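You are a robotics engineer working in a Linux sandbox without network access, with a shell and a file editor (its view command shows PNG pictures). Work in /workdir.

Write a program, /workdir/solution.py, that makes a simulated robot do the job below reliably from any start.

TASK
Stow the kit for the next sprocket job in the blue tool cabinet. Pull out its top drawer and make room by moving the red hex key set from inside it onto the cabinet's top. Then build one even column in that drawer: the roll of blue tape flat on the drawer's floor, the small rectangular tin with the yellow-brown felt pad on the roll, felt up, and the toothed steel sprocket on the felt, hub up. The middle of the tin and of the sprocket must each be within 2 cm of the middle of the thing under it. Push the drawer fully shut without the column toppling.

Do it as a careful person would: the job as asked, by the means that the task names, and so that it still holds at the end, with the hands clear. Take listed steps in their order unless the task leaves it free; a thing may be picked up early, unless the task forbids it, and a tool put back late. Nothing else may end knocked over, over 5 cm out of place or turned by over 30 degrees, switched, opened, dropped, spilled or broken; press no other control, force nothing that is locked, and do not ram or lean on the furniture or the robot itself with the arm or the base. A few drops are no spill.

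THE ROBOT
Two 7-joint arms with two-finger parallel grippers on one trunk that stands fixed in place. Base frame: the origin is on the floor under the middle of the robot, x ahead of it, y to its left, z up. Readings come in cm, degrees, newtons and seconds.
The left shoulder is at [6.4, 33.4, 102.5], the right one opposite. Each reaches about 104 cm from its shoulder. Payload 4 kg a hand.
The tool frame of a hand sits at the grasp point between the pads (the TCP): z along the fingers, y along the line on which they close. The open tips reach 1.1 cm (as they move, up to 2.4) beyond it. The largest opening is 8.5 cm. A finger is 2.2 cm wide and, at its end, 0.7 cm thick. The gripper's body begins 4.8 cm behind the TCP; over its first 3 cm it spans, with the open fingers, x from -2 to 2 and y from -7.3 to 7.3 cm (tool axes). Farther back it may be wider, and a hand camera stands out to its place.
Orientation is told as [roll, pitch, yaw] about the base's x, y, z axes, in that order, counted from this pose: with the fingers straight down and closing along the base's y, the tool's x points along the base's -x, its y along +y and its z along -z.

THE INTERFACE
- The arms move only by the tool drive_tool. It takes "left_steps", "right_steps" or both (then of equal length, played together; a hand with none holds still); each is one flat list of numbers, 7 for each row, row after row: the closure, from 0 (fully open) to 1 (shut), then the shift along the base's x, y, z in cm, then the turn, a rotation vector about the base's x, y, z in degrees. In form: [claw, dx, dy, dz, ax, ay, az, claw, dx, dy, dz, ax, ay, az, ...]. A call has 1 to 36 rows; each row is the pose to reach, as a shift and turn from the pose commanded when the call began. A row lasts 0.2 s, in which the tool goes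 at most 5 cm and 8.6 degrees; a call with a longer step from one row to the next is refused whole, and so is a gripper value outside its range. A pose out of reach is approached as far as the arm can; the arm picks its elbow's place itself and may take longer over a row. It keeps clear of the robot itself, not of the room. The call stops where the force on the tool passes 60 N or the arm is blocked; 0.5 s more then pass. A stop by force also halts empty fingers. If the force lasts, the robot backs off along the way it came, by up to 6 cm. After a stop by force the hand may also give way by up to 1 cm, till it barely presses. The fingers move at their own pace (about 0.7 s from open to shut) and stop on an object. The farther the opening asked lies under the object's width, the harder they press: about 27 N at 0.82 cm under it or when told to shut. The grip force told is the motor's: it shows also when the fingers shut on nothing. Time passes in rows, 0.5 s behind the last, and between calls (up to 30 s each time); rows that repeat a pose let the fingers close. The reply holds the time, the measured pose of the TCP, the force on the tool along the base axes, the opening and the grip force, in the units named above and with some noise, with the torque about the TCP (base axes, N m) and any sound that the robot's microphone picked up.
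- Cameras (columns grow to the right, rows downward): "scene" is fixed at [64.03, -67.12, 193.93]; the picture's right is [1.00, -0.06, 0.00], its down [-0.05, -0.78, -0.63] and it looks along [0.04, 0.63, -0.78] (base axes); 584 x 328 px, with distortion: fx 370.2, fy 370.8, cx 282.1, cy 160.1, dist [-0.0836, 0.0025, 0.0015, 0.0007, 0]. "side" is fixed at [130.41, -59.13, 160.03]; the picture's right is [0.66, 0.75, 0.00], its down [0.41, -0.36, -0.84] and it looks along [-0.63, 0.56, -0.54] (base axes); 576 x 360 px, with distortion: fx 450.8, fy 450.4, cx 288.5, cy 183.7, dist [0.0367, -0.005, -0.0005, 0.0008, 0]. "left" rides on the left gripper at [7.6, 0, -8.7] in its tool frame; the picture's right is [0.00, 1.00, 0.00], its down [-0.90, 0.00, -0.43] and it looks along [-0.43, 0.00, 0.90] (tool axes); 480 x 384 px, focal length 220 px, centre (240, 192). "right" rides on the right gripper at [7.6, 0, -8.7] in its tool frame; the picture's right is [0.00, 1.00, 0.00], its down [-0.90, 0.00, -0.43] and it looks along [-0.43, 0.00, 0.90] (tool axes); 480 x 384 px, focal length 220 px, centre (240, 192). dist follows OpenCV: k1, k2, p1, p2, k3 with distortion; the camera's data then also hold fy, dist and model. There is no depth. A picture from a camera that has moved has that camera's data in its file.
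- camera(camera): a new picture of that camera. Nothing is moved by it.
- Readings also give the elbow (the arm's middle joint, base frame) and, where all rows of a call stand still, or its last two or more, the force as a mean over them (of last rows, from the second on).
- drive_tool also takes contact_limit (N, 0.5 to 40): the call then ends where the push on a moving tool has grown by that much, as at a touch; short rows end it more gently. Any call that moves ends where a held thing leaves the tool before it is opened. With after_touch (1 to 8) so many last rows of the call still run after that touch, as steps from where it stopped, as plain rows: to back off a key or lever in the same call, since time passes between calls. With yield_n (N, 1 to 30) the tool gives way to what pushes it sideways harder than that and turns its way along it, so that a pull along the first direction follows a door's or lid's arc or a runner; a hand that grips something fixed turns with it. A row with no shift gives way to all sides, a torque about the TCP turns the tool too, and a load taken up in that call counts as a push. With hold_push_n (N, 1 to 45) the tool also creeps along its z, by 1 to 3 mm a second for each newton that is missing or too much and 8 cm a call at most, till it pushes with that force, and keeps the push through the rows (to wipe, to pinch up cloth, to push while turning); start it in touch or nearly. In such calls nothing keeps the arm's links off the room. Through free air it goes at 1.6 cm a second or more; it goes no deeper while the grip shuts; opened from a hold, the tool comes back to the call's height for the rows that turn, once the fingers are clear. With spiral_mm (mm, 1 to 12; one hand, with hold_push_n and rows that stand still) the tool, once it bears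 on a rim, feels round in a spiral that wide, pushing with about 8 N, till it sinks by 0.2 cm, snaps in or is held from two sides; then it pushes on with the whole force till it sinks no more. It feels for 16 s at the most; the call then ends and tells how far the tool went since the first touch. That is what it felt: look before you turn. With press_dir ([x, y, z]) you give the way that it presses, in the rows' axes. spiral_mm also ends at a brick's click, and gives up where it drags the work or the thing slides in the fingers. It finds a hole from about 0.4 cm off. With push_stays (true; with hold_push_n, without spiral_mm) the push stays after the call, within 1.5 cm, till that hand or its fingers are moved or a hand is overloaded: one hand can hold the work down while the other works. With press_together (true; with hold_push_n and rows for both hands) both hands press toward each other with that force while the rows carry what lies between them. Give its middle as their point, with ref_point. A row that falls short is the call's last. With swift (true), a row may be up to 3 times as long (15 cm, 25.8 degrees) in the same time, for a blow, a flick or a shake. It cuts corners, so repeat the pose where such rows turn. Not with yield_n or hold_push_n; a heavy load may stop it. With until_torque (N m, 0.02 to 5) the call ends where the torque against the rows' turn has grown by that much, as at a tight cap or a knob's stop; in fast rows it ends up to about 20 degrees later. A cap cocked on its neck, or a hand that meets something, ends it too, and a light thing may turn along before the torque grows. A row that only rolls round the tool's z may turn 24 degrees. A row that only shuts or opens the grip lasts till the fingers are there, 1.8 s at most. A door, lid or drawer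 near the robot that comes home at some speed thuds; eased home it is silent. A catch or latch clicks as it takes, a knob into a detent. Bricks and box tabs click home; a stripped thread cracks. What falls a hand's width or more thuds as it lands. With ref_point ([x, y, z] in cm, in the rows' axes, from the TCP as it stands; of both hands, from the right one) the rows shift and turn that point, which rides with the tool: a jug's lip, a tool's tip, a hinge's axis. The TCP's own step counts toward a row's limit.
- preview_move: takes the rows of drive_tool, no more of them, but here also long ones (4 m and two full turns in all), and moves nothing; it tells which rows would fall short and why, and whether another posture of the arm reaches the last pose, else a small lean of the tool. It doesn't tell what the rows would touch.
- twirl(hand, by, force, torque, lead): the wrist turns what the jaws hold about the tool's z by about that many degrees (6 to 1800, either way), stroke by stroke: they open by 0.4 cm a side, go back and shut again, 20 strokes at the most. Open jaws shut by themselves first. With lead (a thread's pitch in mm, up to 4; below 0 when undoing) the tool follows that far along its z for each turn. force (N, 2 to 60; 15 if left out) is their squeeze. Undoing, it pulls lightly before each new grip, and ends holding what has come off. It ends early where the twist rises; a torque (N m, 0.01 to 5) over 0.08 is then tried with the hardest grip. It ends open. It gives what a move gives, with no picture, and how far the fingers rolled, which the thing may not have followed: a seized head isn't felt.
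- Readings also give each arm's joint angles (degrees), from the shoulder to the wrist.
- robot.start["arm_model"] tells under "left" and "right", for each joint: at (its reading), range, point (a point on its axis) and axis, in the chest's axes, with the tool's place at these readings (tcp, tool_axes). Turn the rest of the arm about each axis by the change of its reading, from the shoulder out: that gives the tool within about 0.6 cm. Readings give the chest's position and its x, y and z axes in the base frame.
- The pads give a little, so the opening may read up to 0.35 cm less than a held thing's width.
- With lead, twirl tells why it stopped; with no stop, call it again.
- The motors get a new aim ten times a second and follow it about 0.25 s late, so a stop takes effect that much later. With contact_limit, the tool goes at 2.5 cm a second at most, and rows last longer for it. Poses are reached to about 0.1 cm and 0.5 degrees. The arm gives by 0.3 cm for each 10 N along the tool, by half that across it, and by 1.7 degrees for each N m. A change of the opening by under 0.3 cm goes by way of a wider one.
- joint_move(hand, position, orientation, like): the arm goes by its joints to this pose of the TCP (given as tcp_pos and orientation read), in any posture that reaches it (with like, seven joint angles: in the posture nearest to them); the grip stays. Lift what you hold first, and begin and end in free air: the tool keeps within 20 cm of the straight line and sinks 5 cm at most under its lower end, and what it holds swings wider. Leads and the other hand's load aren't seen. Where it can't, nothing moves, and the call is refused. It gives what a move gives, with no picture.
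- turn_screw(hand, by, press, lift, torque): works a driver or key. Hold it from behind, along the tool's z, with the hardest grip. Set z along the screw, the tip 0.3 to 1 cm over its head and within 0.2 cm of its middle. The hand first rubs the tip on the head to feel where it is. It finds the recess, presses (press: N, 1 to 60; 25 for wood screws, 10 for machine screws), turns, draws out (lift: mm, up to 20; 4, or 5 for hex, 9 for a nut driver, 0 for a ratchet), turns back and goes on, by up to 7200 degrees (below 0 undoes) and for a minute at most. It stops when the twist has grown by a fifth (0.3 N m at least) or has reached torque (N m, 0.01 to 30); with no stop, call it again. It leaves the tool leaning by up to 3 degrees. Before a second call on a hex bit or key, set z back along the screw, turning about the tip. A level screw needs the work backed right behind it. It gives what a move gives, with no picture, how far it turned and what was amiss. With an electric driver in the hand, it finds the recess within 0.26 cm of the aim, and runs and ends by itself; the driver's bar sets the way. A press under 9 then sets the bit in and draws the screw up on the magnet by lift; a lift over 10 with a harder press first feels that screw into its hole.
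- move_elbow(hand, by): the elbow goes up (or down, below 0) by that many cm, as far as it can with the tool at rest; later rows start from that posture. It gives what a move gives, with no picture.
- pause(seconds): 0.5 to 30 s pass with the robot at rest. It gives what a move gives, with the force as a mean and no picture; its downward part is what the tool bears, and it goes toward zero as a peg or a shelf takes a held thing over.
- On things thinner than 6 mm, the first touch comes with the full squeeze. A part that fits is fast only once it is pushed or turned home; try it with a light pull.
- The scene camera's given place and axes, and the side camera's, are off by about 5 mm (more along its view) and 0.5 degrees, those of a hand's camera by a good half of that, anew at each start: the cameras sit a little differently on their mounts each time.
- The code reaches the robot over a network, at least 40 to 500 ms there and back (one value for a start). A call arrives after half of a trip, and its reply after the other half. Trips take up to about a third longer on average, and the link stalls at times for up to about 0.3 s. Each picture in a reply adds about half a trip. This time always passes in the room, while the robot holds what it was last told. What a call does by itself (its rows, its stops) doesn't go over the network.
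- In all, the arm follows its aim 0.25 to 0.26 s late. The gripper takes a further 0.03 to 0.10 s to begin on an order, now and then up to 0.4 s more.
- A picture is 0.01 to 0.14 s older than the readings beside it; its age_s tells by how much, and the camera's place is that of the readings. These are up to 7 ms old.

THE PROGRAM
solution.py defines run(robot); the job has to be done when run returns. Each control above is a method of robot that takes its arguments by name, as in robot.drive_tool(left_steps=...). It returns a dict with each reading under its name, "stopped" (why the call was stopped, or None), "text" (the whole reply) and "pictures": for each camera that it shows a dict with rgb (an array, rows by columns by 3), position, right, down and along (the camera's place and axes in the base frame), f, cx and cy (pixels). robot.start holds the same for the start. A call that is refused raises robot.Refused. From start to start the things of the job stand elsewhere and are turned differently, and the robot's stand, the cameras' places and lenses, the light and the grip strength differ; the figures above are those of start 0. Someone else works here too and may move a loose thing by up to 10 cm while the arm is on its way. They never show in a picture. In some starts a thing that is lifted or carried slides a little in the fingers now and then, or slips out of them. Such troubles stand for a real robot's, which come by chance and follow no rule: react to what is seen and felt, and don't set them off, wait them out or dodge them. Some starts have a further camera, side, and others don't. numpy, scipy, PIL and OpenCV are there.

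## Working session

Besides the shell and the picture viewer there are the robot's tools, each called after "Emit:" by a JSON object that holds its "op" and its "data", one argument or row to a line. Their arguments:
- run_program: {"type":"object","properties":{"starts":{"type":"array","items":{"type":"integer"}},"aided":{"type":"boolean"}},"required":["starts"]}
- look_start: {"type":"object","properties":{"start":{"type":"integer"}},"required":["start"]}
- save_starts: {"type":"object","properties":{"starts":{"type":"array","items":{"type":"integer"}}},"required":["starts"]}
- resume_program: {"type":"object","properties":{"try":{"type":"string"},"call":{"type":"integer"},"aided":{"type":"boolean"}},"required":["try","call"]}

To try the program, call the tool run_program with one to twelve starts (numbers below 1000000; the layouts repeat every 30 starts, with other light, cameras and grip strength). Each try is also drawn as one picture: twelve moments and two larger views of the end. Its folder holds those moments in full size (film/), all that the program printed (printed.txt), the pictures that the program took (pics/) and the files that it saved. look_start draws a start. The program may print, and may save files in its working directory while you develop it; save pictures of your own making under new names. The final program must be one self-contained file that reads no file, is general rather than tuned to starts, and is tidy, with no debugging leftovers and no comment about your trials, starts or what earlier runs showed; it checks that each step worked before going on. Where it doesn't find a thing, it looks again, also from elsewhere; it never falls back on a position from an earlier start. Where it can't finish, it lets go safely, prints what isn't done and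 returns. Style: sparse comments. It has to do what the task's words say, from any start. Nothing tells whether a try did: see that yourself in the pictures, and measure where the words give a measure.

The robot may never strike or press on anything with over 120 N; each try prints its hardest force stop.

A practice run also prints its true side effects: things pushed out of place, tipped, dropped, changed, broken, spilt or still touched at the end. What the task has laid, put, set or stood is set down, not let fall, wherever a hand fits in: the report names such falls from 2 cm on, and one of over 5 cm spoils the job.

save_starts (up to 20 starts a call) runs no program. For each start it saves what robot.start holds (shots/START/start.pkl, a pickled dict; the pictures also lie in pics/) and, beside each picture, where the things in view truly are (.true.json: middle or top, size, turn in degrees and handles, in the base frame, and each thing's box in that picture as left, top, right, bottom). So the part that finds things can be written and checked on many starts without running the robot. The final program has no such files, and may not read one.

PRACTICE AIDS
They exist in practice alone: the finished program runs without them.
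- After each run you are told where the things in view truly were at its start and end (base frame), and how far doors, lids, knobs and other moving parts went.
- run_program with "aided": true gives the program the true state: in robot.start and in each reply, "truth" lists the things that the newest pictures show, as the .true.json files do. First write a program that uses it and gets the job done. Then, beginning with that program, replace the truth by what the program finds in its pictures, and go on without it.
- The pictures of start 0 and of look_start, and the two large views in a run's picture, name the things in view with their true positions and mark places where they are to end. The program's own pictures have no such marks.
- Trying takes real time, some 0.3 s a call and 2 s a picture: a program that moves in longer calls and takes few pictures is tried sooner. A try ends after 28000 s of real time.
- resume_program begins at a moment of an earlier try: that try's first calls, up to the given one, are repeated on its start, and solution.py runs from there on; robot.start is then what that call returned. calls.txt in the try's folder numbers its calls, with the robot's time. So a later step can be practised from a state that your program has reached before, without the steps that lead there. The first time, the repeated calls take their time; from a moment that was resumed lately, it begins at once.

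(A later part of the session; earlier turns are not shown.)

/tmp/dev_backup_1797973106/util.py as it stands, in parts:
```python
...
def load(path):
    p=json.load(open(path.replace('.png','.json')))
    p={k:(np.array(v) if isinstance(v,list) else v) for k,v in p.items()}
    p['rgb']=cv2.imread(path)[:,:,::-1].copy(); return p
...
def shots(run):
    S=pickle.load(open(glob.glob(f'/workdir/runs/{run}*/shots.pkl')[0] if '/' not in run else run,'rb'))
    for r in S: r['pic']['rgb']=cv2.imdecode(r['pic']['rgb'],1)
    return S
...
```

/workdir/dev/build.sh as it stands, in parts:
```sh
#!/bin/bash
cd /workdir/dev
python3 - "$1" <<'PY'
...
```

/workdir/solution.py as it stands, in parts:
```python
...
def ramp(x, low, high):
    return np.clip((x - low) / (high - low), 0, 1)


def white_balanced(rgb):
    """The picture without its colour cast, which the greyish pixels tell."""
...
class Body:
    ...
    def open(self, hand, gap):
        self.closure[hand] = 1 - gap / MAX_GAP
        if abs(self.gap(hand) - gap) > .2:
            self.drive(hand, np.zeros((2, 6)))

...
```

```bash
cd /workdir && cat > /tmp/last.py <<'EOF'
import sys, glob, os, json, numpy as np, cv2
sys.path.insert(0,'/workdir')
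import solution as S
tiles=[]
for d in sorted(glob.glob(sys.argv[1])):
    pics=sorted(p for p in glob.glob(d+'/pics/*.png') if 'left' in p or 'right' in p)
    best=None
    for p in pics[-3:]:
        im=cv2.imread(p); rgb=im[...,::-1]
        meta=json.load(open(p[:-4]+'.json'))
        r,g,b=cv2.split(S.white_balanced(np.ascontiguousarray(rgb)))
        y=S.ramp((g-b)/(g+b+20),.1,.19)*S.ramp((r-b)/(r+b+20),.1,.19)
        bl=S.ramp((b-r)/(b+r+20),.06,.16)
        s=cv2.GaussianBlur(y,(0,0),18)*cv2.GaussianBlur(bl,(0,0),18)
        i=np.unravel_index(s.argmax(),s.shape)
        if p==pics[-2] or best is None: best=(im,i)
    im,(cy,cx)=best
    im=cv2.copyMakeBorder(im,90,90,90,90,0)
    t=cv2.resize(im[cy:cy+180,cx:cx+180],(250,250),interpolation=cv2.INTER_CUBIC)
    cv2.putText(t,d.split('start')[-1],(4,16),0,.55,(0,255,255),1)
    tiles.append(t)
while len(tiles)%5: tiles.append(np.zeros_like(tiles[0]))
cv2.imwrite(sys.argv[2],np.vstack([np.hstack(tiles[i:i+5]) for i in range(0,len(tiles),5)]))
EOF
python3 /tmp/last.py 'runs/01[56]_*' /tmp/columns_a.png; rm -rf /workdir/__pycache__
```

```text
(no output)
```

View /tmp/columns_a.png

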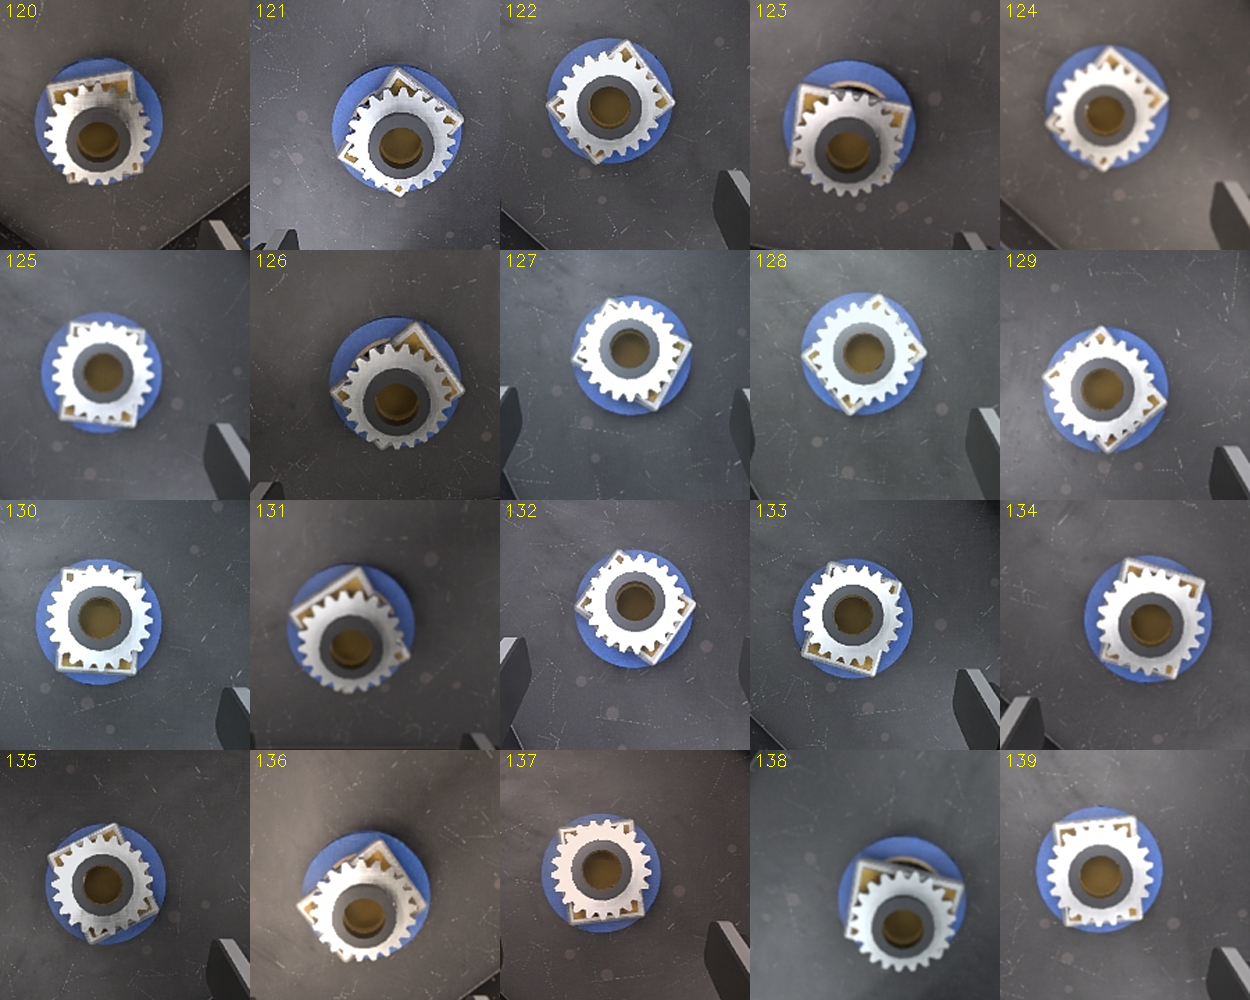

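Emit:
{"op": "run_program", "data": {
  "starts": [140,141,142,143,144,145,146,147,148,149],
  "aided": false
}}

```text
start 140: the program ran to its end; ended at 345 s after 142 calls; force stops 0; side effects: none; picture: runs/017_start140/film.png
truly, at the start (base frame, cm): top tool cabinet drawer middle [60.2, -17.8, 87.2], slid to 0.0 (shut 0.0, open 37.5); tool cabinet top top [67.2, -24.7, 96.0], turned -135.0 degrees; masking tape middle [59.3, -37.4, 97.2], turned 154.0 degrees; oiled felt pad middle [68.8, -24.5, 96.9], turned -82.0 degrees; timing sprocket middle [78.0, -2.3, 97.2], turned 112.0 degrees; socket middle [62.9, -51.5, 97.4], turned -135.0 degrees; second tool cabinet drawer middle [60.2, -17.8, 77.9], slid to 0.0 (shut 0.0, open 37.5)
truly, at the end (base frame, cm): top tool cabinet drawer middle [60.2, -17.8, 87.2], slid to -0.0 (shut 0.0, open 37.5); hex key set middle [56.8, -18.6, 97.4], turned 88.0 degrees; tool cabinet top top [67.2, -24.7, 96.0], turned -135.0 degrees; masking tape middle [61.0, -24.4, 86.5], turned 150.0 degrees; oiled felt pad middle [61.1, -24.3, 88.7], turned -81.0 degrees; timing sprocket middle [61.0, -24.3, 90.8], turned 112.0 degrees
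truly, parts that move: top tool cabinet drawer slides from 0 (shut) to 375 (open) mm: 0 at the start, 0 to 357.9 on the way, -0 at the end; second tool cabinet drawer slides from 0 (shut) to 375 (open) mm: 0 at the start, 0 to 0 on the way, 0 at the end; third tool cabinet drawer slides from 0 (shut) to 375 (open) mm: 0 at the start, 0 to 0 on the way, 0 at the end; fourth tool cabinet drawer slides from 0 (shut) to 375 (open) mm: 0 at the start, 0 to 0 on the way, 0 at the end

start 141: the program ran to its end; ended at 406 s after 148 calls; force stops 0; side effects: oil pad tipped; oil pad was dropped, not set down; picture: runs/017_start141/film.png
truly, at the start (base frame, cm): top tool cabinet drawer middle [56.7, -21.3, 87.2], slid to 0.0 (shut 0.0, open 37.5); tool cabinet top top [63.6, -28.3, 96.0], turned -135.0 degrees; masking tape middle [67.6, -28.7, 97.2], turned -73.0 degrees; oiled felt pad middle [78.8, -16.4, 96.9], turned 163.0 degrees; timing sprocket middle [64.9, -4.8, 97.2], turned -33.0 degrees; socket middle [59.9, -46.2, 97.4], turned -135.0 degrees; second tool cabinet drawer middle [56.7, -21.3, 77.9], slid to 0.0 (shut 0.0, open 37.5)
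truly, at the end (base frame, cm): top tool cabinet drawer middle [31.2, 4.1, 87.2], slid to 35.97 (shut 0.0, open 37.5); hex key set middle [50.5, -24.8, 97.4], turned -172.0 degrees; tool cabinet top top [63.6, -28.3, 96.0], turned -135.0 degrees; masking tape middle [32.1, -0.9, 86.5], turned -63.0 degrees; top tool cabinet drawer inside top [37.6, -2.2, 85.2], turned -135.0 degrees; oiled felt pad middle [38.5, 15.4, 86.2], turned 145.0 degrees; timing sprocket middle [64.9, -4.8, 97.2], turned -33.0 degrees
truly, parts that move: top tool cabinet drawer slides from 0 (shut) to 375 (open) mm: 0 at the start, 0 to 359.8 on the way, 359.7 at the end; second tool cabinet drawer slides from 0 (shut) to 375 (open) mm: 0 at the start, 0 to 0 on the way, 0 at the end; third tool cabinet drawer slides from 0 (shut) to 375 (open) mm: 0 at the start, 0 to 0 on the way, 0 at the end; fourth tool cabinet drawer slides from 0 (shut) to 375 (open) mm: 0 at the start, 0 to 0 on the way, 0 at the end
Trying again: the tape roll did not arrive (stopped in row 3 (right hand): the held thing left the tool; the commanded pose is now the measured one).
Trying again: the felt tin did not arrive (stopped in row 16 (right hand): the held thing left the tool; the commanded pose is now the measured one).
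Stopped: the felt tin is nowhere to be seen.
Not done: build the column; shut the drawer

start 142: the program ran to its end; ended at 406 s after 153 calls; force stops 0; side effects: none; picture: runs/017_start142/film.png
truly, at the start (base frame, cm): top tool cabinet drawer middle [56.7, -21.3, 87.2], slid to 0.0 (shut 0.0, open 37.5); tool cabinet top top [63.6, -28.3, 96.0], turned -135.0 degrees; masking tape middle [55.4, -36.6, 97.2], turned -124.0 degrees; oiled felt pad middle [38.5, -33.5, 96.9], turned 113.0 degrees; timing sprocket middle [76.5, -12.1, 97.2], turned 164.0 degrees; socket middle [52.1, -47.8, 97.4], turned -135.0 degrees
truly, at the end (base frame, cm): top tool cabinet drawer middle [56.7, -21.3, 87.2], slid to -0.0 (shut 0.0, open 37.5); hex key set middle [53.4, -22.0, 97.4], turned 156.0 degrees; tool cabinet top top [63.6, -28.3, 96.0], turned -135.0 degrees; masking tape middle [60.4, -24.4, 86.5], turned -134.0 degrees; oiled felt pad middle [60.4, -24.5, 88.7], turned 113.0 degrees; timing sprocket middle [60.2, -24.4, 90.8], turned 173.0 degrees
truly, parts that move: top tool cabinet drawer slides from 0 (shut) to 375 (open) mm: 0 at the start, 0 to 358 on the way, -0 at the end; second tool cabinet drawer slides from 0 (shut) to 375 (open) mm: 0 at the start, 0 to 0 on the way, 0 at the end; third tool cabinet drawer slides from 0 (shut) to 375 (open) mm: 0 at the start, 0 to 0 on the way, 0 at the end; fourth tool cabinet drawer slides from 0 (shut) to 375 (open) mm: 0 at the start, 0 to 0 on the way, 0 at the end
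Trying again: the sprocket did not arrive (stopped in row 5 (right hand): the held thing left the tool; the commanded pose is now the measured one).

start 143: the program ran to its end; ended at 341 s after 140 calls; force stops 0; side effects: none; picture: runs/017_start143/film.png
truly, at the start (base frame, cm): top tool cabinet drawer middle [53.1, -17.8, 87.2], slid to 0.0 (shut 0.0, open 37.5); tool cabinet top top [60.1, -24.7, 96.0], turned -135.0 degrees; masking tape middle [31.0, -34.7, 97.2], turned 84.0 degrees; oiled felt pad middle [49.6, -12.9, 96.9], turned 39.0 degrees; timing sprocket middle [71.8, -25.7, 97.2], turned -34.0 degrees; socket middle [46.7, -52.3, 97.4], turned -135.0 degrees; second tool cabinet drawer middle [53.1, -17.8, 77.9], slid to 0.0 (shut 0.0, open 37.5)
truly, at the end (base frame, cm): top tool cabinet drawer middle [53.1, -17.8, 87.2], slid to -0.0 (shut 0.0, open 37.5); hex key set middle [44.2, -27.0, 97.4], turned -79.0 degrees; tool cabinet top top [60.1, -24.7, 96.0], turned -135.0 degrees; masking tape middle [55.7, -20.4, 86.5], turned 84.0 degrees; oiled felt pad middle [55.8, -20.2, 88.7], turned 39.0 degrees; timing sprocket middle [55.7, -20.3, 90.8], turned -34.0 degrees
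truly, parts that move: top tool cabinet drawer slides from 0 (shut) to 375 (open) mm: 0 at the start, 0 to 329.4 on the way, -0 at the end; second tool cabinet drawer slides from 0 (shut) to 375 (open) mm: 0 at the start, 0 to 0 on the way, 0 at the end; third tool cabinet drawer slides from 0 (shut) to 375 (open) mm: 0 at the start, 0 to 0 on the way, 0 at the end; fourth tool cabinet drawer slides from 0 (shut) to 375 (open) mm: 0 at the start, 0 to 0 on the way, 0 at the end

start 144: the program ran to its end; ended at 336 s after 134 calls; force stops 0; side effects: none; picture: runs/017_start144/film.png
truly, at the start (base frame, cm): top tool cabinet drawer middle [56.7, -21.3, 87.2], slid to 0.0 (shut 0.0, open 37.5); tool cabinet top top [63.6, -28.3, 96.0], turned -135.0 degrees; masking tape middle [53.9, -37.2, 97.2], turned 48.0 degrees; oiled felt pad middle [62.1, -23.6, 96.9], turned 63.0 degrees; timing sprocket middle [82.5, -20.7, 97.2], turned 13.0 degrees; second tool cabinet drawer middle [56.7, -21.3, 77.9], slid to 0.0 (shut 0.0, open 37.5)
truly, at the end (base frame, cm): top tool cabinet drawer middle [56.7, -21.3, 87.2], slid to -0.0 (shut 0.0, open 37.5); hex key set middle [39.0, -36.2, 97.4], turned -69.0 degrees; tool cabinet top top [63.6, -28.3, 96.0], turned -135.0 degrees; masking tape middle [60.2, -24.7, 86.5], turned 48.0 degrees; oiled felt pad middle [60.2, -24.8, 88.7], turned 63.0 degrees; timing sprocket middle [60.1, -24.7, 90.8], turned 16.0 degrees
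truly, parts that move: top tool cabinet drawer slides from 0 (shut) to 375 (open) mm: 0 at the start, 0 to 359 on the way, -0 at the end; second tool cabinet drawer slides from 0 (shut) to 375 (open) mm: 0 at the start, 0 to 0 on the way, 0 at the end; third tool cabinet drawer slides from 0 (shut) to 375 (open) mm: 0 at the start, 0 to 0 on the way, 0 at the end; fourth tool cabinet drawer slides from 0 (shut) to 375 (open) mm: 0 at the start, 0 to 0 on the way, 0 at the end

start 145: the program ran to its end; ended at 352 s after 137 calls; force stops 0; side effects: none; picture: runs/017_start145/film.png
truly, at the start (base frame, cm): top tool cabinet drawer middle [56.7, -21.3, 87.2], slid to 0.0 (shut 0.0, open 37.5); tool cabinet top top [63.6, -28.3, 96.0], turned -135.0 degrees; masking tape middle [52.1, -21.8, 97.2], turned -176.0 degrees; oiled felt pad middle [72.7, -18.8, 96.9], turned 130.0 degrees; timing sprocket middle [62.5, -3.9, 97.2], turned -61.0 degrees
truly, at the end (base frame, cm): top tool cabinet drawer middle [56.7, -21.3, 87.2], slid to -0.0 (shut 0.0, open 37.5); hex key set middle [40.3, -37.7, 97.4], turned -106.0 degrees; tool cabinet top top [63.6, -28.3, 96.0], turned -135.0 degrees; masking tape middle [60.1, -24.8, 86.5], turned -176.0 degrees; oiled felt pad middle [60.4, -24.7, 88.7], turned 130.0 degrees; timing sprocket middle [60.5, -24.6, 90.8], turned -68.0 degrees
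truly, parts that move: top tool cabinet drawer slides from 0 (shut) to 375 (open) mm: 0 at the start, 0 to 359.2 on the way, -0 at the end; second tool cabinet drawer slides from 0 (shut) to 375 (open) mm: 0 at the start, 0 to 0 on the way, 0 at the end; third tool cabinet drawer slides from 0 (shut) to 375 (open) mm: 0 at the start, 0 to 0 on the way, 0 at the end; fourth tool cabinet drawer slides from 0 (shut) to 375 (open) mm: 0 at the start, 0 to 0 on the way, 0 at the end

start 146: the program ran to its end; ended at 379 s after 139 calls; force stops 0; side effects: none; picture: runs/017_start146/film.png
truly, at the start (base frame, cm): top tool cabinet drawer middle [53.1, -17.8, 87.2], slid to 0.0 (shut 0.0, open 37.5); tool cabinet top top [60.1, -24.7, 96.0], turned -135.0 degrees; masking tape middle [60.4, -38.5, 97.2], turned -71.0 degrees; oiled felt pad middle [39.1, -22.3, 96.9], turned 134.0 degrees; timing sprocket middle [51.6, -13.6, 97.2], turned -59.0 degrees; socket middle [55.9, -51.6, 97.4], turned -135.0 degrees; second tool cabinet drawer middle [53.1, -17.8, 77.9], slid to 0.0 (shut 0.0, open 37.5)
truly, at the end (base frame, cm): top tool cabinet drawer middle [53.1, -17.8, 87.2], slid to -0.0 (shut 0.0, open 37.5); hex key set middle [52.3, -27.0, 97.4], turned -7.0 degrees; tool cabinet top top [60.1, -24.7, 96.0], turned -135.0 degrees; masking tape middle [55.9, -20.4, 86.5], turned -73.0 degrees; oiled felt pad middle [55.7, -20.3, 88.7], turned 134.0 degrees; timing sprocket middle [55.8, -20.3, 90.8], turned -59.0 degrees
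truly, parts that move: top tool cabinet drawer slides from 0 (shut) to 375 (open) mm: 0 at the start, 0 to 328.7 on the way, -0 at the end; second tool cabinet drawer slides from 0 (shut) to 375 (open) mm: 0 at the start, 0 to 0 on the way, 0 at the end; third tool cabinet drawer slides from 0 (shut) to 375 (open) mm: 0 at the start, 0 to 0 on the way, 0 at the end; fourth tool cabinet drawer slides from 0 (shut) to 375 (open) mm: 0 at the start, 0 to 0 on the way, 0 at the end

start 147: the program ran to its end; ended at 383 s after 137 calls; force stops 0; side effects: none; picture: runs/017_start147/film.png
truly, at the start (base frame, cm): top tool cabinet drawer middle [56.7, -21.3, 87.2], slid to 0.0 (shut 0.0, open 37.5); tool cabinet top top [63.6, -28.3, 96.0], turned -135.0 degrees; masking tape middle [47.5, -51.1, 97.2], turned -117.0 degrees; oiled felt pad middle [49.6, -22.5, 96.9], turned -116.0 degrees; timing sprocket middle [84.7, -16.5, 97.2], turned 43.0 degrees; socket middle [58.8, -47.3, 97.4], turned -135.0 degrees; second tool cabinet drawer middle [56.7, -21.3, 77.9], slid to 0.0 (shut 0.0, open 37.5)
truly, at the end (base frame, cm): top tool cabinet drawer middle [56.7, -21.3, 87.2], slid to -0.0 (shut 0.0, open 37.5); hex key set middle [50.3, -36.2, 97.4], turned -47.0 degrees; tool cabinet top top [63.6, -28.3, 96.0], turned -135.0 degrees; masking tape middle [60.3, -24.6, 86.5], turned -117.0 degrees; oiled felt pad middle [60.3, -24.7, 88.7], turned -116.0 degrees; timing sprocket middle [60.3, -24.6, 90.8], turned 38.0 degrees
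truly, parts that move: top tool cabinet drawer slides from 0 (shut) to 375 (open) mm: 0 at the start, 0 to 359.3 on the way, -0 at the end; second tool cabinet drawer slides from 0 (shut) to 375 (open) mm: 0 at the start, 0 to 0 on the way, 0 at the end; third tool cabinet drawer slides from 0 (shut) to 375 (open) mm: 0 at the start, 0 to 0 on the way, 0 at the end; fourth tool cabinet drawer slides from 0 (shut) to 375 (open) mm: 0 at the start, 0 to 0 on the way, 0 at the end

start 148: the program ran to its end; ended at 339 s after 139 calls; force stops 0; side effects: none; picture: runs/017_start148/film.png
truly, at the start (base frame, cm): top tool cabinet drawer middle [63.7, -21.3, 87.2], slid to 0.0 (shut 0.0, open 37.5); tool cabinet top top [70.7, -28.3, 96.0], turned -135.0 degrees; masking tape middle [53.3, -23.9, 97.2], turned 101.0 degrees; oiled felt pad middle [77.5, -30.1, 96.9], turned -123.0 degrees; timing sprocket middle [77.1, -4.8, 97.2], turned 36.0 degrees; socket middle [57.6, -55.6, 97.4], turned -135.0 degrees
truly, at the end (base frame, cm): top tool cabinet drawer middle [63.7, -21.3, 87.2], slid to -0.0 (shut 0.0, open 37.5); hex key set middle [62.9, -36.3, 97.4], turned 63.0 degrees; tool cabinet top top [70.7, -28.3, 96.0], turned -135.0 degrees; masking tape middle [64.4, -27.9, 86.5], turned 99.0 degrees; oiled felt pad middle [64.5, -27.8, 88.7], turned -83.0 degrees; timing sprocket middle [64.4, -27.8, 90.8], turned 38.0 degrees
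truly, parts that move: top tool cabinet drawer slides from 0 (shut) to 375 (open) mm: 0 at the start, 0 to 360.2 on the way, -0 at the end; second tool cabinet drawer slides from 0 (shut) to 375 (open) mm: 0 at the start, 0 to 0 on the way, 0 at the end; third tool cabinet drawer slides from 0 (shut) to 375 (open) mm: 0 at the start, 0 to 0 on the way, 0 at the end; fourth tool cabinet drawer slides from 0 (shut) to 375 (open) mm: 0 at the start, 0 to 0 on the way, 0 at the end

start 149: the program ran to its end; ended at 399 s after 145 calls; force stops 0; side effects: none; picture: runs/017_start149/film.png
truly, at the start (base frame, cm): top tool cabinet drawer middle [60.1, 25.0, 87.2], slid to 0.0 (shut 0.0, open 37.5); tool cabinet top top [70.0, 25.0, 96.0], turned -90.0 degrees; masking tape middle [54.1, 0.6, 97.2], turned 168.0 degrees; oiled felt pad middle [80.6, 23.9, 96.9], turned 13.0 degrees; timing sprocket middle [69.0, 39.7, 97.2], turned -151.0 degrees
truly, at the end (base frame, cm): top tool cabinet drawer middle [60.1, 25.0, 87.2], slid to -0.0 (shut 0.0, open 37.5); hex key set middle [58.4, 21.9, 97.4], turned 126.0 degrees; tool cabinet top top [70.0, 25.0, 96.0], turned -90.0 degrees; masking tape middle [63.1, 10.9, 86.5], turned 167.0 degrees; oiled felt pad middle [63.3, 11.0, 88.7], turned 33.0 degrees; timing sprocket middle [63.2, 11.1, 90.8], turned -143.0 degrees
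truly, parts that move: top tool cabinet drawer slides from 0 (shut) to 375 (open) mm: 0 at the start, 0 to 311.9 on the way, -0 at the end; second tool cabinet drawer slides from 0 (shut) to 375 (open) mm: 0 at the start, 0 to 0 on the way, 0 at the end; third tool cabinet drawer slides from 0 (shut) to 375 (open) mm: 0 at the start, 0 to 0 on the way, 0 at the end; fourth tool cabinet drawer slides from 0 (shut) to 375 (open) mm: 0 at the start, 0 to 0 on the way, 0 at the end
```

View /workdir/runs/017_start141/film.png

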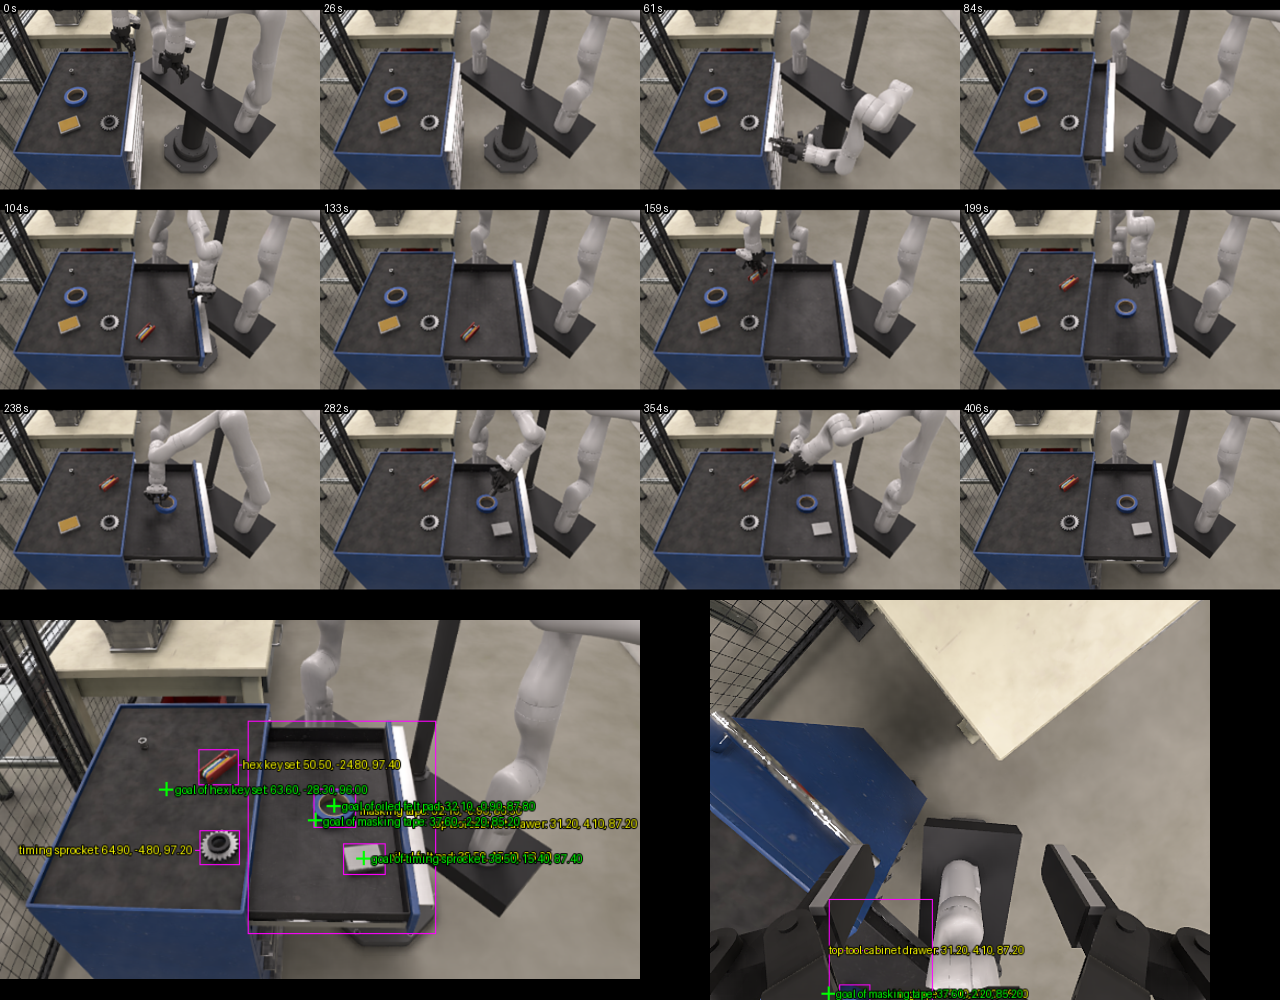

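```bash
cd /workdir && sed -n '95,148p' runs/017_start141/calls.txt | tr '\n' ';'; ls runs/017_start141/pics/*.png | xargs -n1 basename | tr '\n' ' '
```

```text
95 243.2 s drive_tool;96 244.6 s drive_tool;97 246.2 s drive_tool;98 247.5 s drive_tool;99 249.1 s drive_tool;100 249.1 s camera;101 251.3 s drive_tool;102 258.6 s joint_move;103 264.0 s joint_move;104 265.0 s drive_tool;105 265.0 s camera;106 267.0 s drive_tool;107 267.0 s camera;108 268.2 s drive_tool;109 270.7 s drive_tool;110 272.3 s drive_tool;111 273.9 s drive_tool;112 278.7 s drive_tool;113 282.3 s drive_tool;114 283.4 s drive_tool;115 285.0 s drive_tool;116 286.6 s drive_tool;117 288.3 s drive_tool;118 288.4 s camera;119 295.4 s joint_move;120 295.4 s camera;121 299.7 s joint_move;122 299.7 s camera;123 304.6 s joint_move;124 304.6 s camera;125 310.6 s joint_move;126 317.5 s joint_move;127 317.6 s camera;128 322.0 s joint_move;129 322.0 s camera;130 328.6 s joint_move;131 335.9 s joint_move;132 336.1 s camera;133 344.4 s joint_move;134 350.4 s joint_move;135 350.4 s camera;136 353.9 s joint_move;137 354.0 s camera;138 360.7 s joint_move;139 364.9 s joint_move;140 364.9 s camera;141 371.4 s joint_move;142 371.4 s camera;143 382.9 s joint_move;144 383.0 s camera;145 392.0 s joint_move;146 398.4 s joint_move;147 398.4 s camera;148 405.5 s joint_move;000_left.png 000_right.png 000_scene.png 000_side.png 005_left.png 010_right.png 012_right.png 049_left.png 056_right.png 058_right.png 067_right.png 070_right.png 078_right.png 082_right.png 084_right.png 092_right.png 101_right.png 106_left.png 108_left.png 116_left.png 120_left.png 127_left.png 134_right.png 136_right.png 148_right.png 150_right.png 153_right.png 155_right.png 159_left.png 161_left.png 165_right.png 168_left.png 171_left.png 174_right.png 176_right.png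 179_right.png 182_left.png 
```

```bash
cd /workdir && python3 - <<'EOF'
import cv2, numpy as np
names='148_right 150_right 153_right 155_right 159_left 161_left 165_right 168_left 171_left 174_right 176_right 179_right'.split()
ims=[cv2.resize(cv2.imread(f'runs/017_start141/pics/{n}.png'),(360,288),interpolation=cv2.INTER_AREA) for n in names]
for im,n in zip(ims,names): cv2.putText(im,n,(4,16),0,.5,(0,255,255),1)
cv2.imwrite('/tmp/m141.png',np.vstack([np.hstack(ims[i:i+4]) for i in range(0,12,4)]))
EOF
cat dev/dbg_drop.py; cat dev/lib.py; cat dev/lg.sh; cat runs/017_start141/pics/148_right.json; ls shots | head -50 | tr '\n' ' '; python3 -c "
import json,glob
f=glob.glob('/workdir/shots/*/pics/*scene.true.json')[0]
d=json.load(open(f)); print([t for t in (d if isinstance(d,list) else d.get('things',d)) if 'felt' in str(t) or 'sprocket' in str(t)])"
```

```text
_rng=np.random.default_rng(); _drops=[]
_carry=Job.carry
def _dropping(self,hand,p,R,look=False):
    p0,R0=self.body.aim[hand]; name=self.hold[1]
    f=_rng.uniform(.9,1) if p[2]>p0[2]+5 else _rng.uniform(.2,1); q=p0+f*(p-p0); Rq=turn(f*turn_between(R0,R))@R0
    u=self.cabinet.local(q+Rq@self.hold[2])[0]
    if u>DROP_U and name in DROP_NAMES and _drops.count(name)<DROP_MAX and _rng.random()<DROP_P and np.linalg.norm(p-p0)>1:
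        _drops.append(name); self.body.move(hand,q,Rq,speed=11)
        SAY('DROP',name,self.cabinet.local(self.held().pos))
        self.body.open(hand,min(KINDS[name].grip+1.2,8.5)); self.body.shut(hand)
        raise Trouble('dropped')
    return _carry(self,hand,p,R,look)
Job.carry=_dropping
DROP_U,DROP_MAX,DROP_P,DROP_NAMES=14,3,.55,(KEYS,TAPE)
from util import *
import time
DBG=[]
exec(''.join(open('/workdir/dev/'+f).read() for f in ('p0_head.py','p1_arm.py','p2_see.py','p2b_find.py','p4_plan.py','p5_scene.py')))
def pose_of(st,h): return np.array(st[h+'_tcp_pos']),Rotation.from_euler('xyz',st[h+'_orientation'],degrees=True).as_matrix()@FINGERS_DOWN
def mkview(name,pic,st,mount=np.zeros(6)):
    clear=None
    if name in HANDS:
        clear=Camera.of(pic).seen_from(*pose_of(st,name)).shifted(mount).unhidden(hand_solids(st[name+'_grip_width']))
    v=View(name,pic,clear); v.camera=v.given.shifted(mount); v.rgb=pic['rgb']; return v
def truecab(s):
    C,u,v=cab(s%30); C[2]=0; return Cabinet(C,float(azimuth(u)))
NAMES={'masking tape':TAPE,'oiled felt pad':TIN,'timing sprocket':SPROCKET,'hex key set':KEYS,'socket':OTHER}
def true_things(truth):
    return {NAMES[t['name']]:Thing(NAMES[t['name']],np.r_[t['centre'][:2],t['foot_top_z'][0]],t['yaw'],t['tilt']) for t in truth or [] if t['name'] in NAMES}
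def stream(run):
    f=open(glob.glob(f'/workdir/runs/{run}/shots.pkl')[0],'rb'); S=[]; N={}
    while True:
        try: r=pickle.load(f)
        except EOFError: break
        if 'note' in r: N[r['note']]=r
        else: r['pic']['rgb']=cv2.imdecode(r['pic']['rgb'],1); S.append(r)
    first=N[min(N)] if N else None
    for i,r in enumerate(S):
        n=N.get(i,first); r['note']=n
        if n:
            r['cab']=Cabinet(**n['cab']); r['things']=[Thing(**t) for t in n['things']]
            r['view']=lambda r=r,n=n: mkview(r['cam'],r['pic'],r['state'],n['mounts'].get(r['cam'],np.zeros(6)))
    return S
def show(items,cols=4,layers=None):
    ims=[];lab=[]
    for run,idx in items:
        S=stream(run)
        for i in idx:
            r=S[i]; v=r['view'](); im=v.rgb.copy()
            for t in r['things']: cv2.polylines(im,[cv2.convexHull(v.camera.pixels(solid(t)).round().astype(np.int32))],True,(0,255,0),1)
            ims.append(im); lab.append(f'{run} {i}')
            if layers: ims.append((np.dstack([v.red,v.yellow,v.blue])*255).astype(np.uint8)); lab.append('')
    montage(ims,cols,labels=lab)
python3 /workdir/dev/lg.py "$@" | sed -E 's/L[0-9]+ hex :E0\.[0-9]; //g; s/ hex :E0\.[0-9]//g; s/stopped in row [0-9]+ \([a-z ]+\): //g; s/; the commanded pose is now the measured one//g; s/L[0-9]+ [a-z ]+:TILT(90|180); //g; s/ TROUBLE dropped//g; s/<heard: thud> ?//g' | grep -v '^L[12] ' | uniq -c | sed 's/^ *1 //' | cut -c1-${W:-380}
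{"position": [32.77, 6.4, 125.92], "right": [-0.3085, -0.9512, -0.0033], "down": [-0.9382, 0.3048, -0.1637], "along": [0.1567, -0.0474, -0.9866], "f": 219.9, "cx": 240.0, "cy": 192.0, "age_s": 0.118}0 1 10 11 12 13 14 15 16 17 18 19 2 20 21 22 23 24 25 26 27 28 29 3 4 5 6 7 8 9 [{'name': 'oiled felt pad', 'centre': [72.7, -34.8, 96.9], 'size': [9.0, 7.0, 1.9], 'yaw': -131.0, 'tilt': 0, 'foot_top_z': [96.0, 97.9], 'box': [88, 125, 124, 155]}, {'name': 'timing sprocket', 'centre': [56.2, -11.5, 97.2], 'size': [8.0, 7.6, 2.4], 'yaw': -16.0, 'tilt': 0, 'foot_top_z': [96.0, 98.4], 'box': [181, 155, 213, 184]}]
```

View /tmp/m141.png

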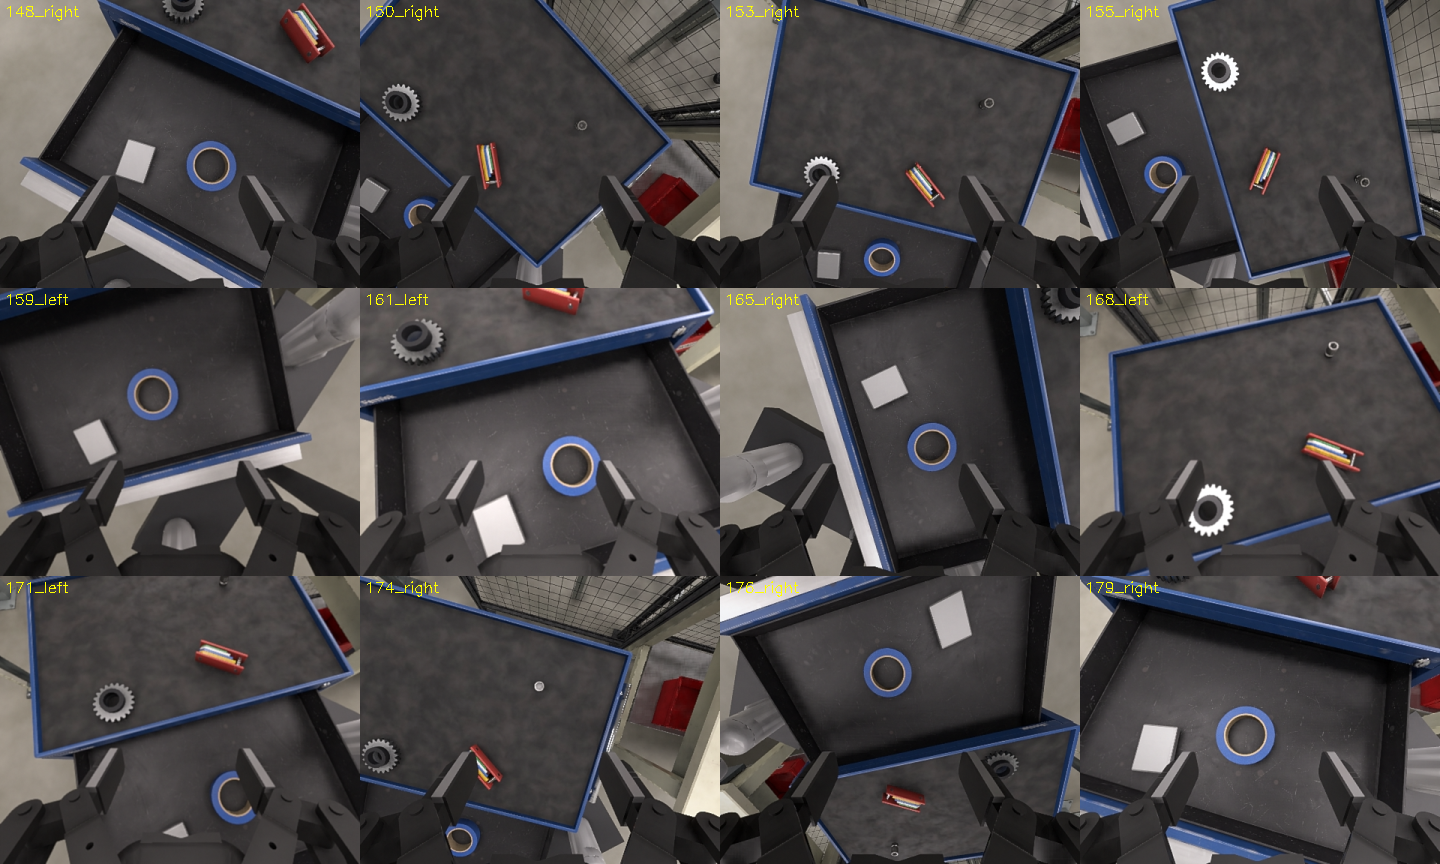

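```bash
cd /workdir/dev && cat util.py | head -40; python3 - <<'EOF'
import glob,pickle
for p in sorted(glob.glob('/workdir/runs/*/shots.pkl')):
    f=open(p,'rb'); i=-1; hits={}
    while True:
        try: r=pickle.load(f)
        except Exception: break
        if not isinstance(r,dict) or 'note' in r: continue
        i+=1
        for t in r.get('truth') or []:
            if t.get('tilt',0)>20 and t['name'] in('timing sprocket','oiled felt pad','masking tape'): hits.setdefault((t['name'],round(t['tilt']/10)*10),[]).append(i)
    if hits: print(p,hits)
EOF
ls /workdir/runs | cut -c1-3 | uniq -c | tr '\n' ' '
```

```text
import pickle, json, glob, sys, numpy as np, cv2
sys.path.insert(0,'/workdir/dev')
np.set_printoptions(precision=2,suppress=True,linewidth=170)
def start(s): return pickle.load(open(f'/workdir/shots/{s}/start.pkl','rb'))
def truth(s):
    T={}
    for f in glob.glob(f'/workdir/shots/{s}/pics/*.true.json'):
        for t in json.load(open(f))['things']: T[t['name']]=t
    return T
def cab(s):
    T=truth(s); u=np.array(T['top tool cabinet drawer']['axis']); u/=np.linalg.norm(u)
    return np.array(T['tool cabinet top']['top']),u,np.cross([0,0,1],u)
def load(path):
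    p=json.load(open(path.replace('.png','.json')))
    p={k:(np.array(v) if isinstance(v,list) else v) for k,v in p.items()}
    p['rgb']=cv2.imread(path)[:,:,::-1].copy(); return p
def proj(pic,P):
    d=np.asarray(P,float)-pic['position']
    z=np.maximum(d@pic['along'],1e-3); x=d@pic['right']/z; y=d@pic['down']/z
    if 'dist' in pic:
        k1,k2,p1,p2,k3=pic['dist']; r=np.minimum(x*x+y*y,2); g=1+r*(k1+r*(k2+r*k3))
        x,y=x*g+2*p1*x*y+p2*(r+2*x*x),y*g+p1*(r+2*y*y)+2*p2*x*y
    return np.stack([pic['f']*x+pic['cx'],pic.get('fy',pic['f'])*y+pic['cy']],-1)
def sample(pic,P):
    uv=proj(pic,P).astype(np.float32)
    return cv2.remap(pic['rgb'],uv[...,0],uv[...,1],cv2.INTER_LINEAR)
def shots(run):
    S=pickle.load(open(glob.glob(f'/workdir/runs/{run}*/shots.pkl')[0] if '/' not in run else run,'rb'))
    for r in S: r['pic']['rgb']=cv2.imdecode(r['pic']['rgb'],1)
    return S
def montage(ims,cols,path='/workdir/pics/z.png',labels=None,size=None):
    ims=[np.ascontiguousarray(cv2.resize(i,size,interpolation=cv2.INTER_AREA) if size else i).copy() for i in ims]
    ims=[i if i.ndim==3 else np.dstack([i]*3) for i in ims]
    if labels:
        for i,l in zip(ims,labels): cv2.putText(i,l,(3,13),0,.42,(255,255,0),1)
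    ims+=[np.zeros_like(ims[0])]*(-len(ims)%cols)
    cv2.imwrite(path,np.vstack([np.hstack(ims[i:i+cols]) for i in range(0,len(ims),cols)])[:,:,::-1])
/workdir/runs/011_start50/shots.pkl {('masking tape', 180): [14, 15, 16, 17, 18, 19, 20, 21, 29, 30, 31, 32, 33, 34, 35, 36, 37, 38, 39, 40, 41, 42, 43, 44, 45, 46, 47, 48, 49, 50, 51, 52, 53, 54, 55, 56, 57, 58, 59, 60, 61, 62, 63, 64, 65, 66, 67, 68, 69]}
/workdir/runs/012_start66/shots.pkl {('oiled felt pad', 180): [17, 18, 19, 20, 21, 22, 23, 24, 25, 26, 27, 28, 29]}
      1 003       1 004       8 005       1 006       1 007       3 008       8 009      12 010       6 011       6 012       6 013      10 014      10 015      10 016      10 017 
```

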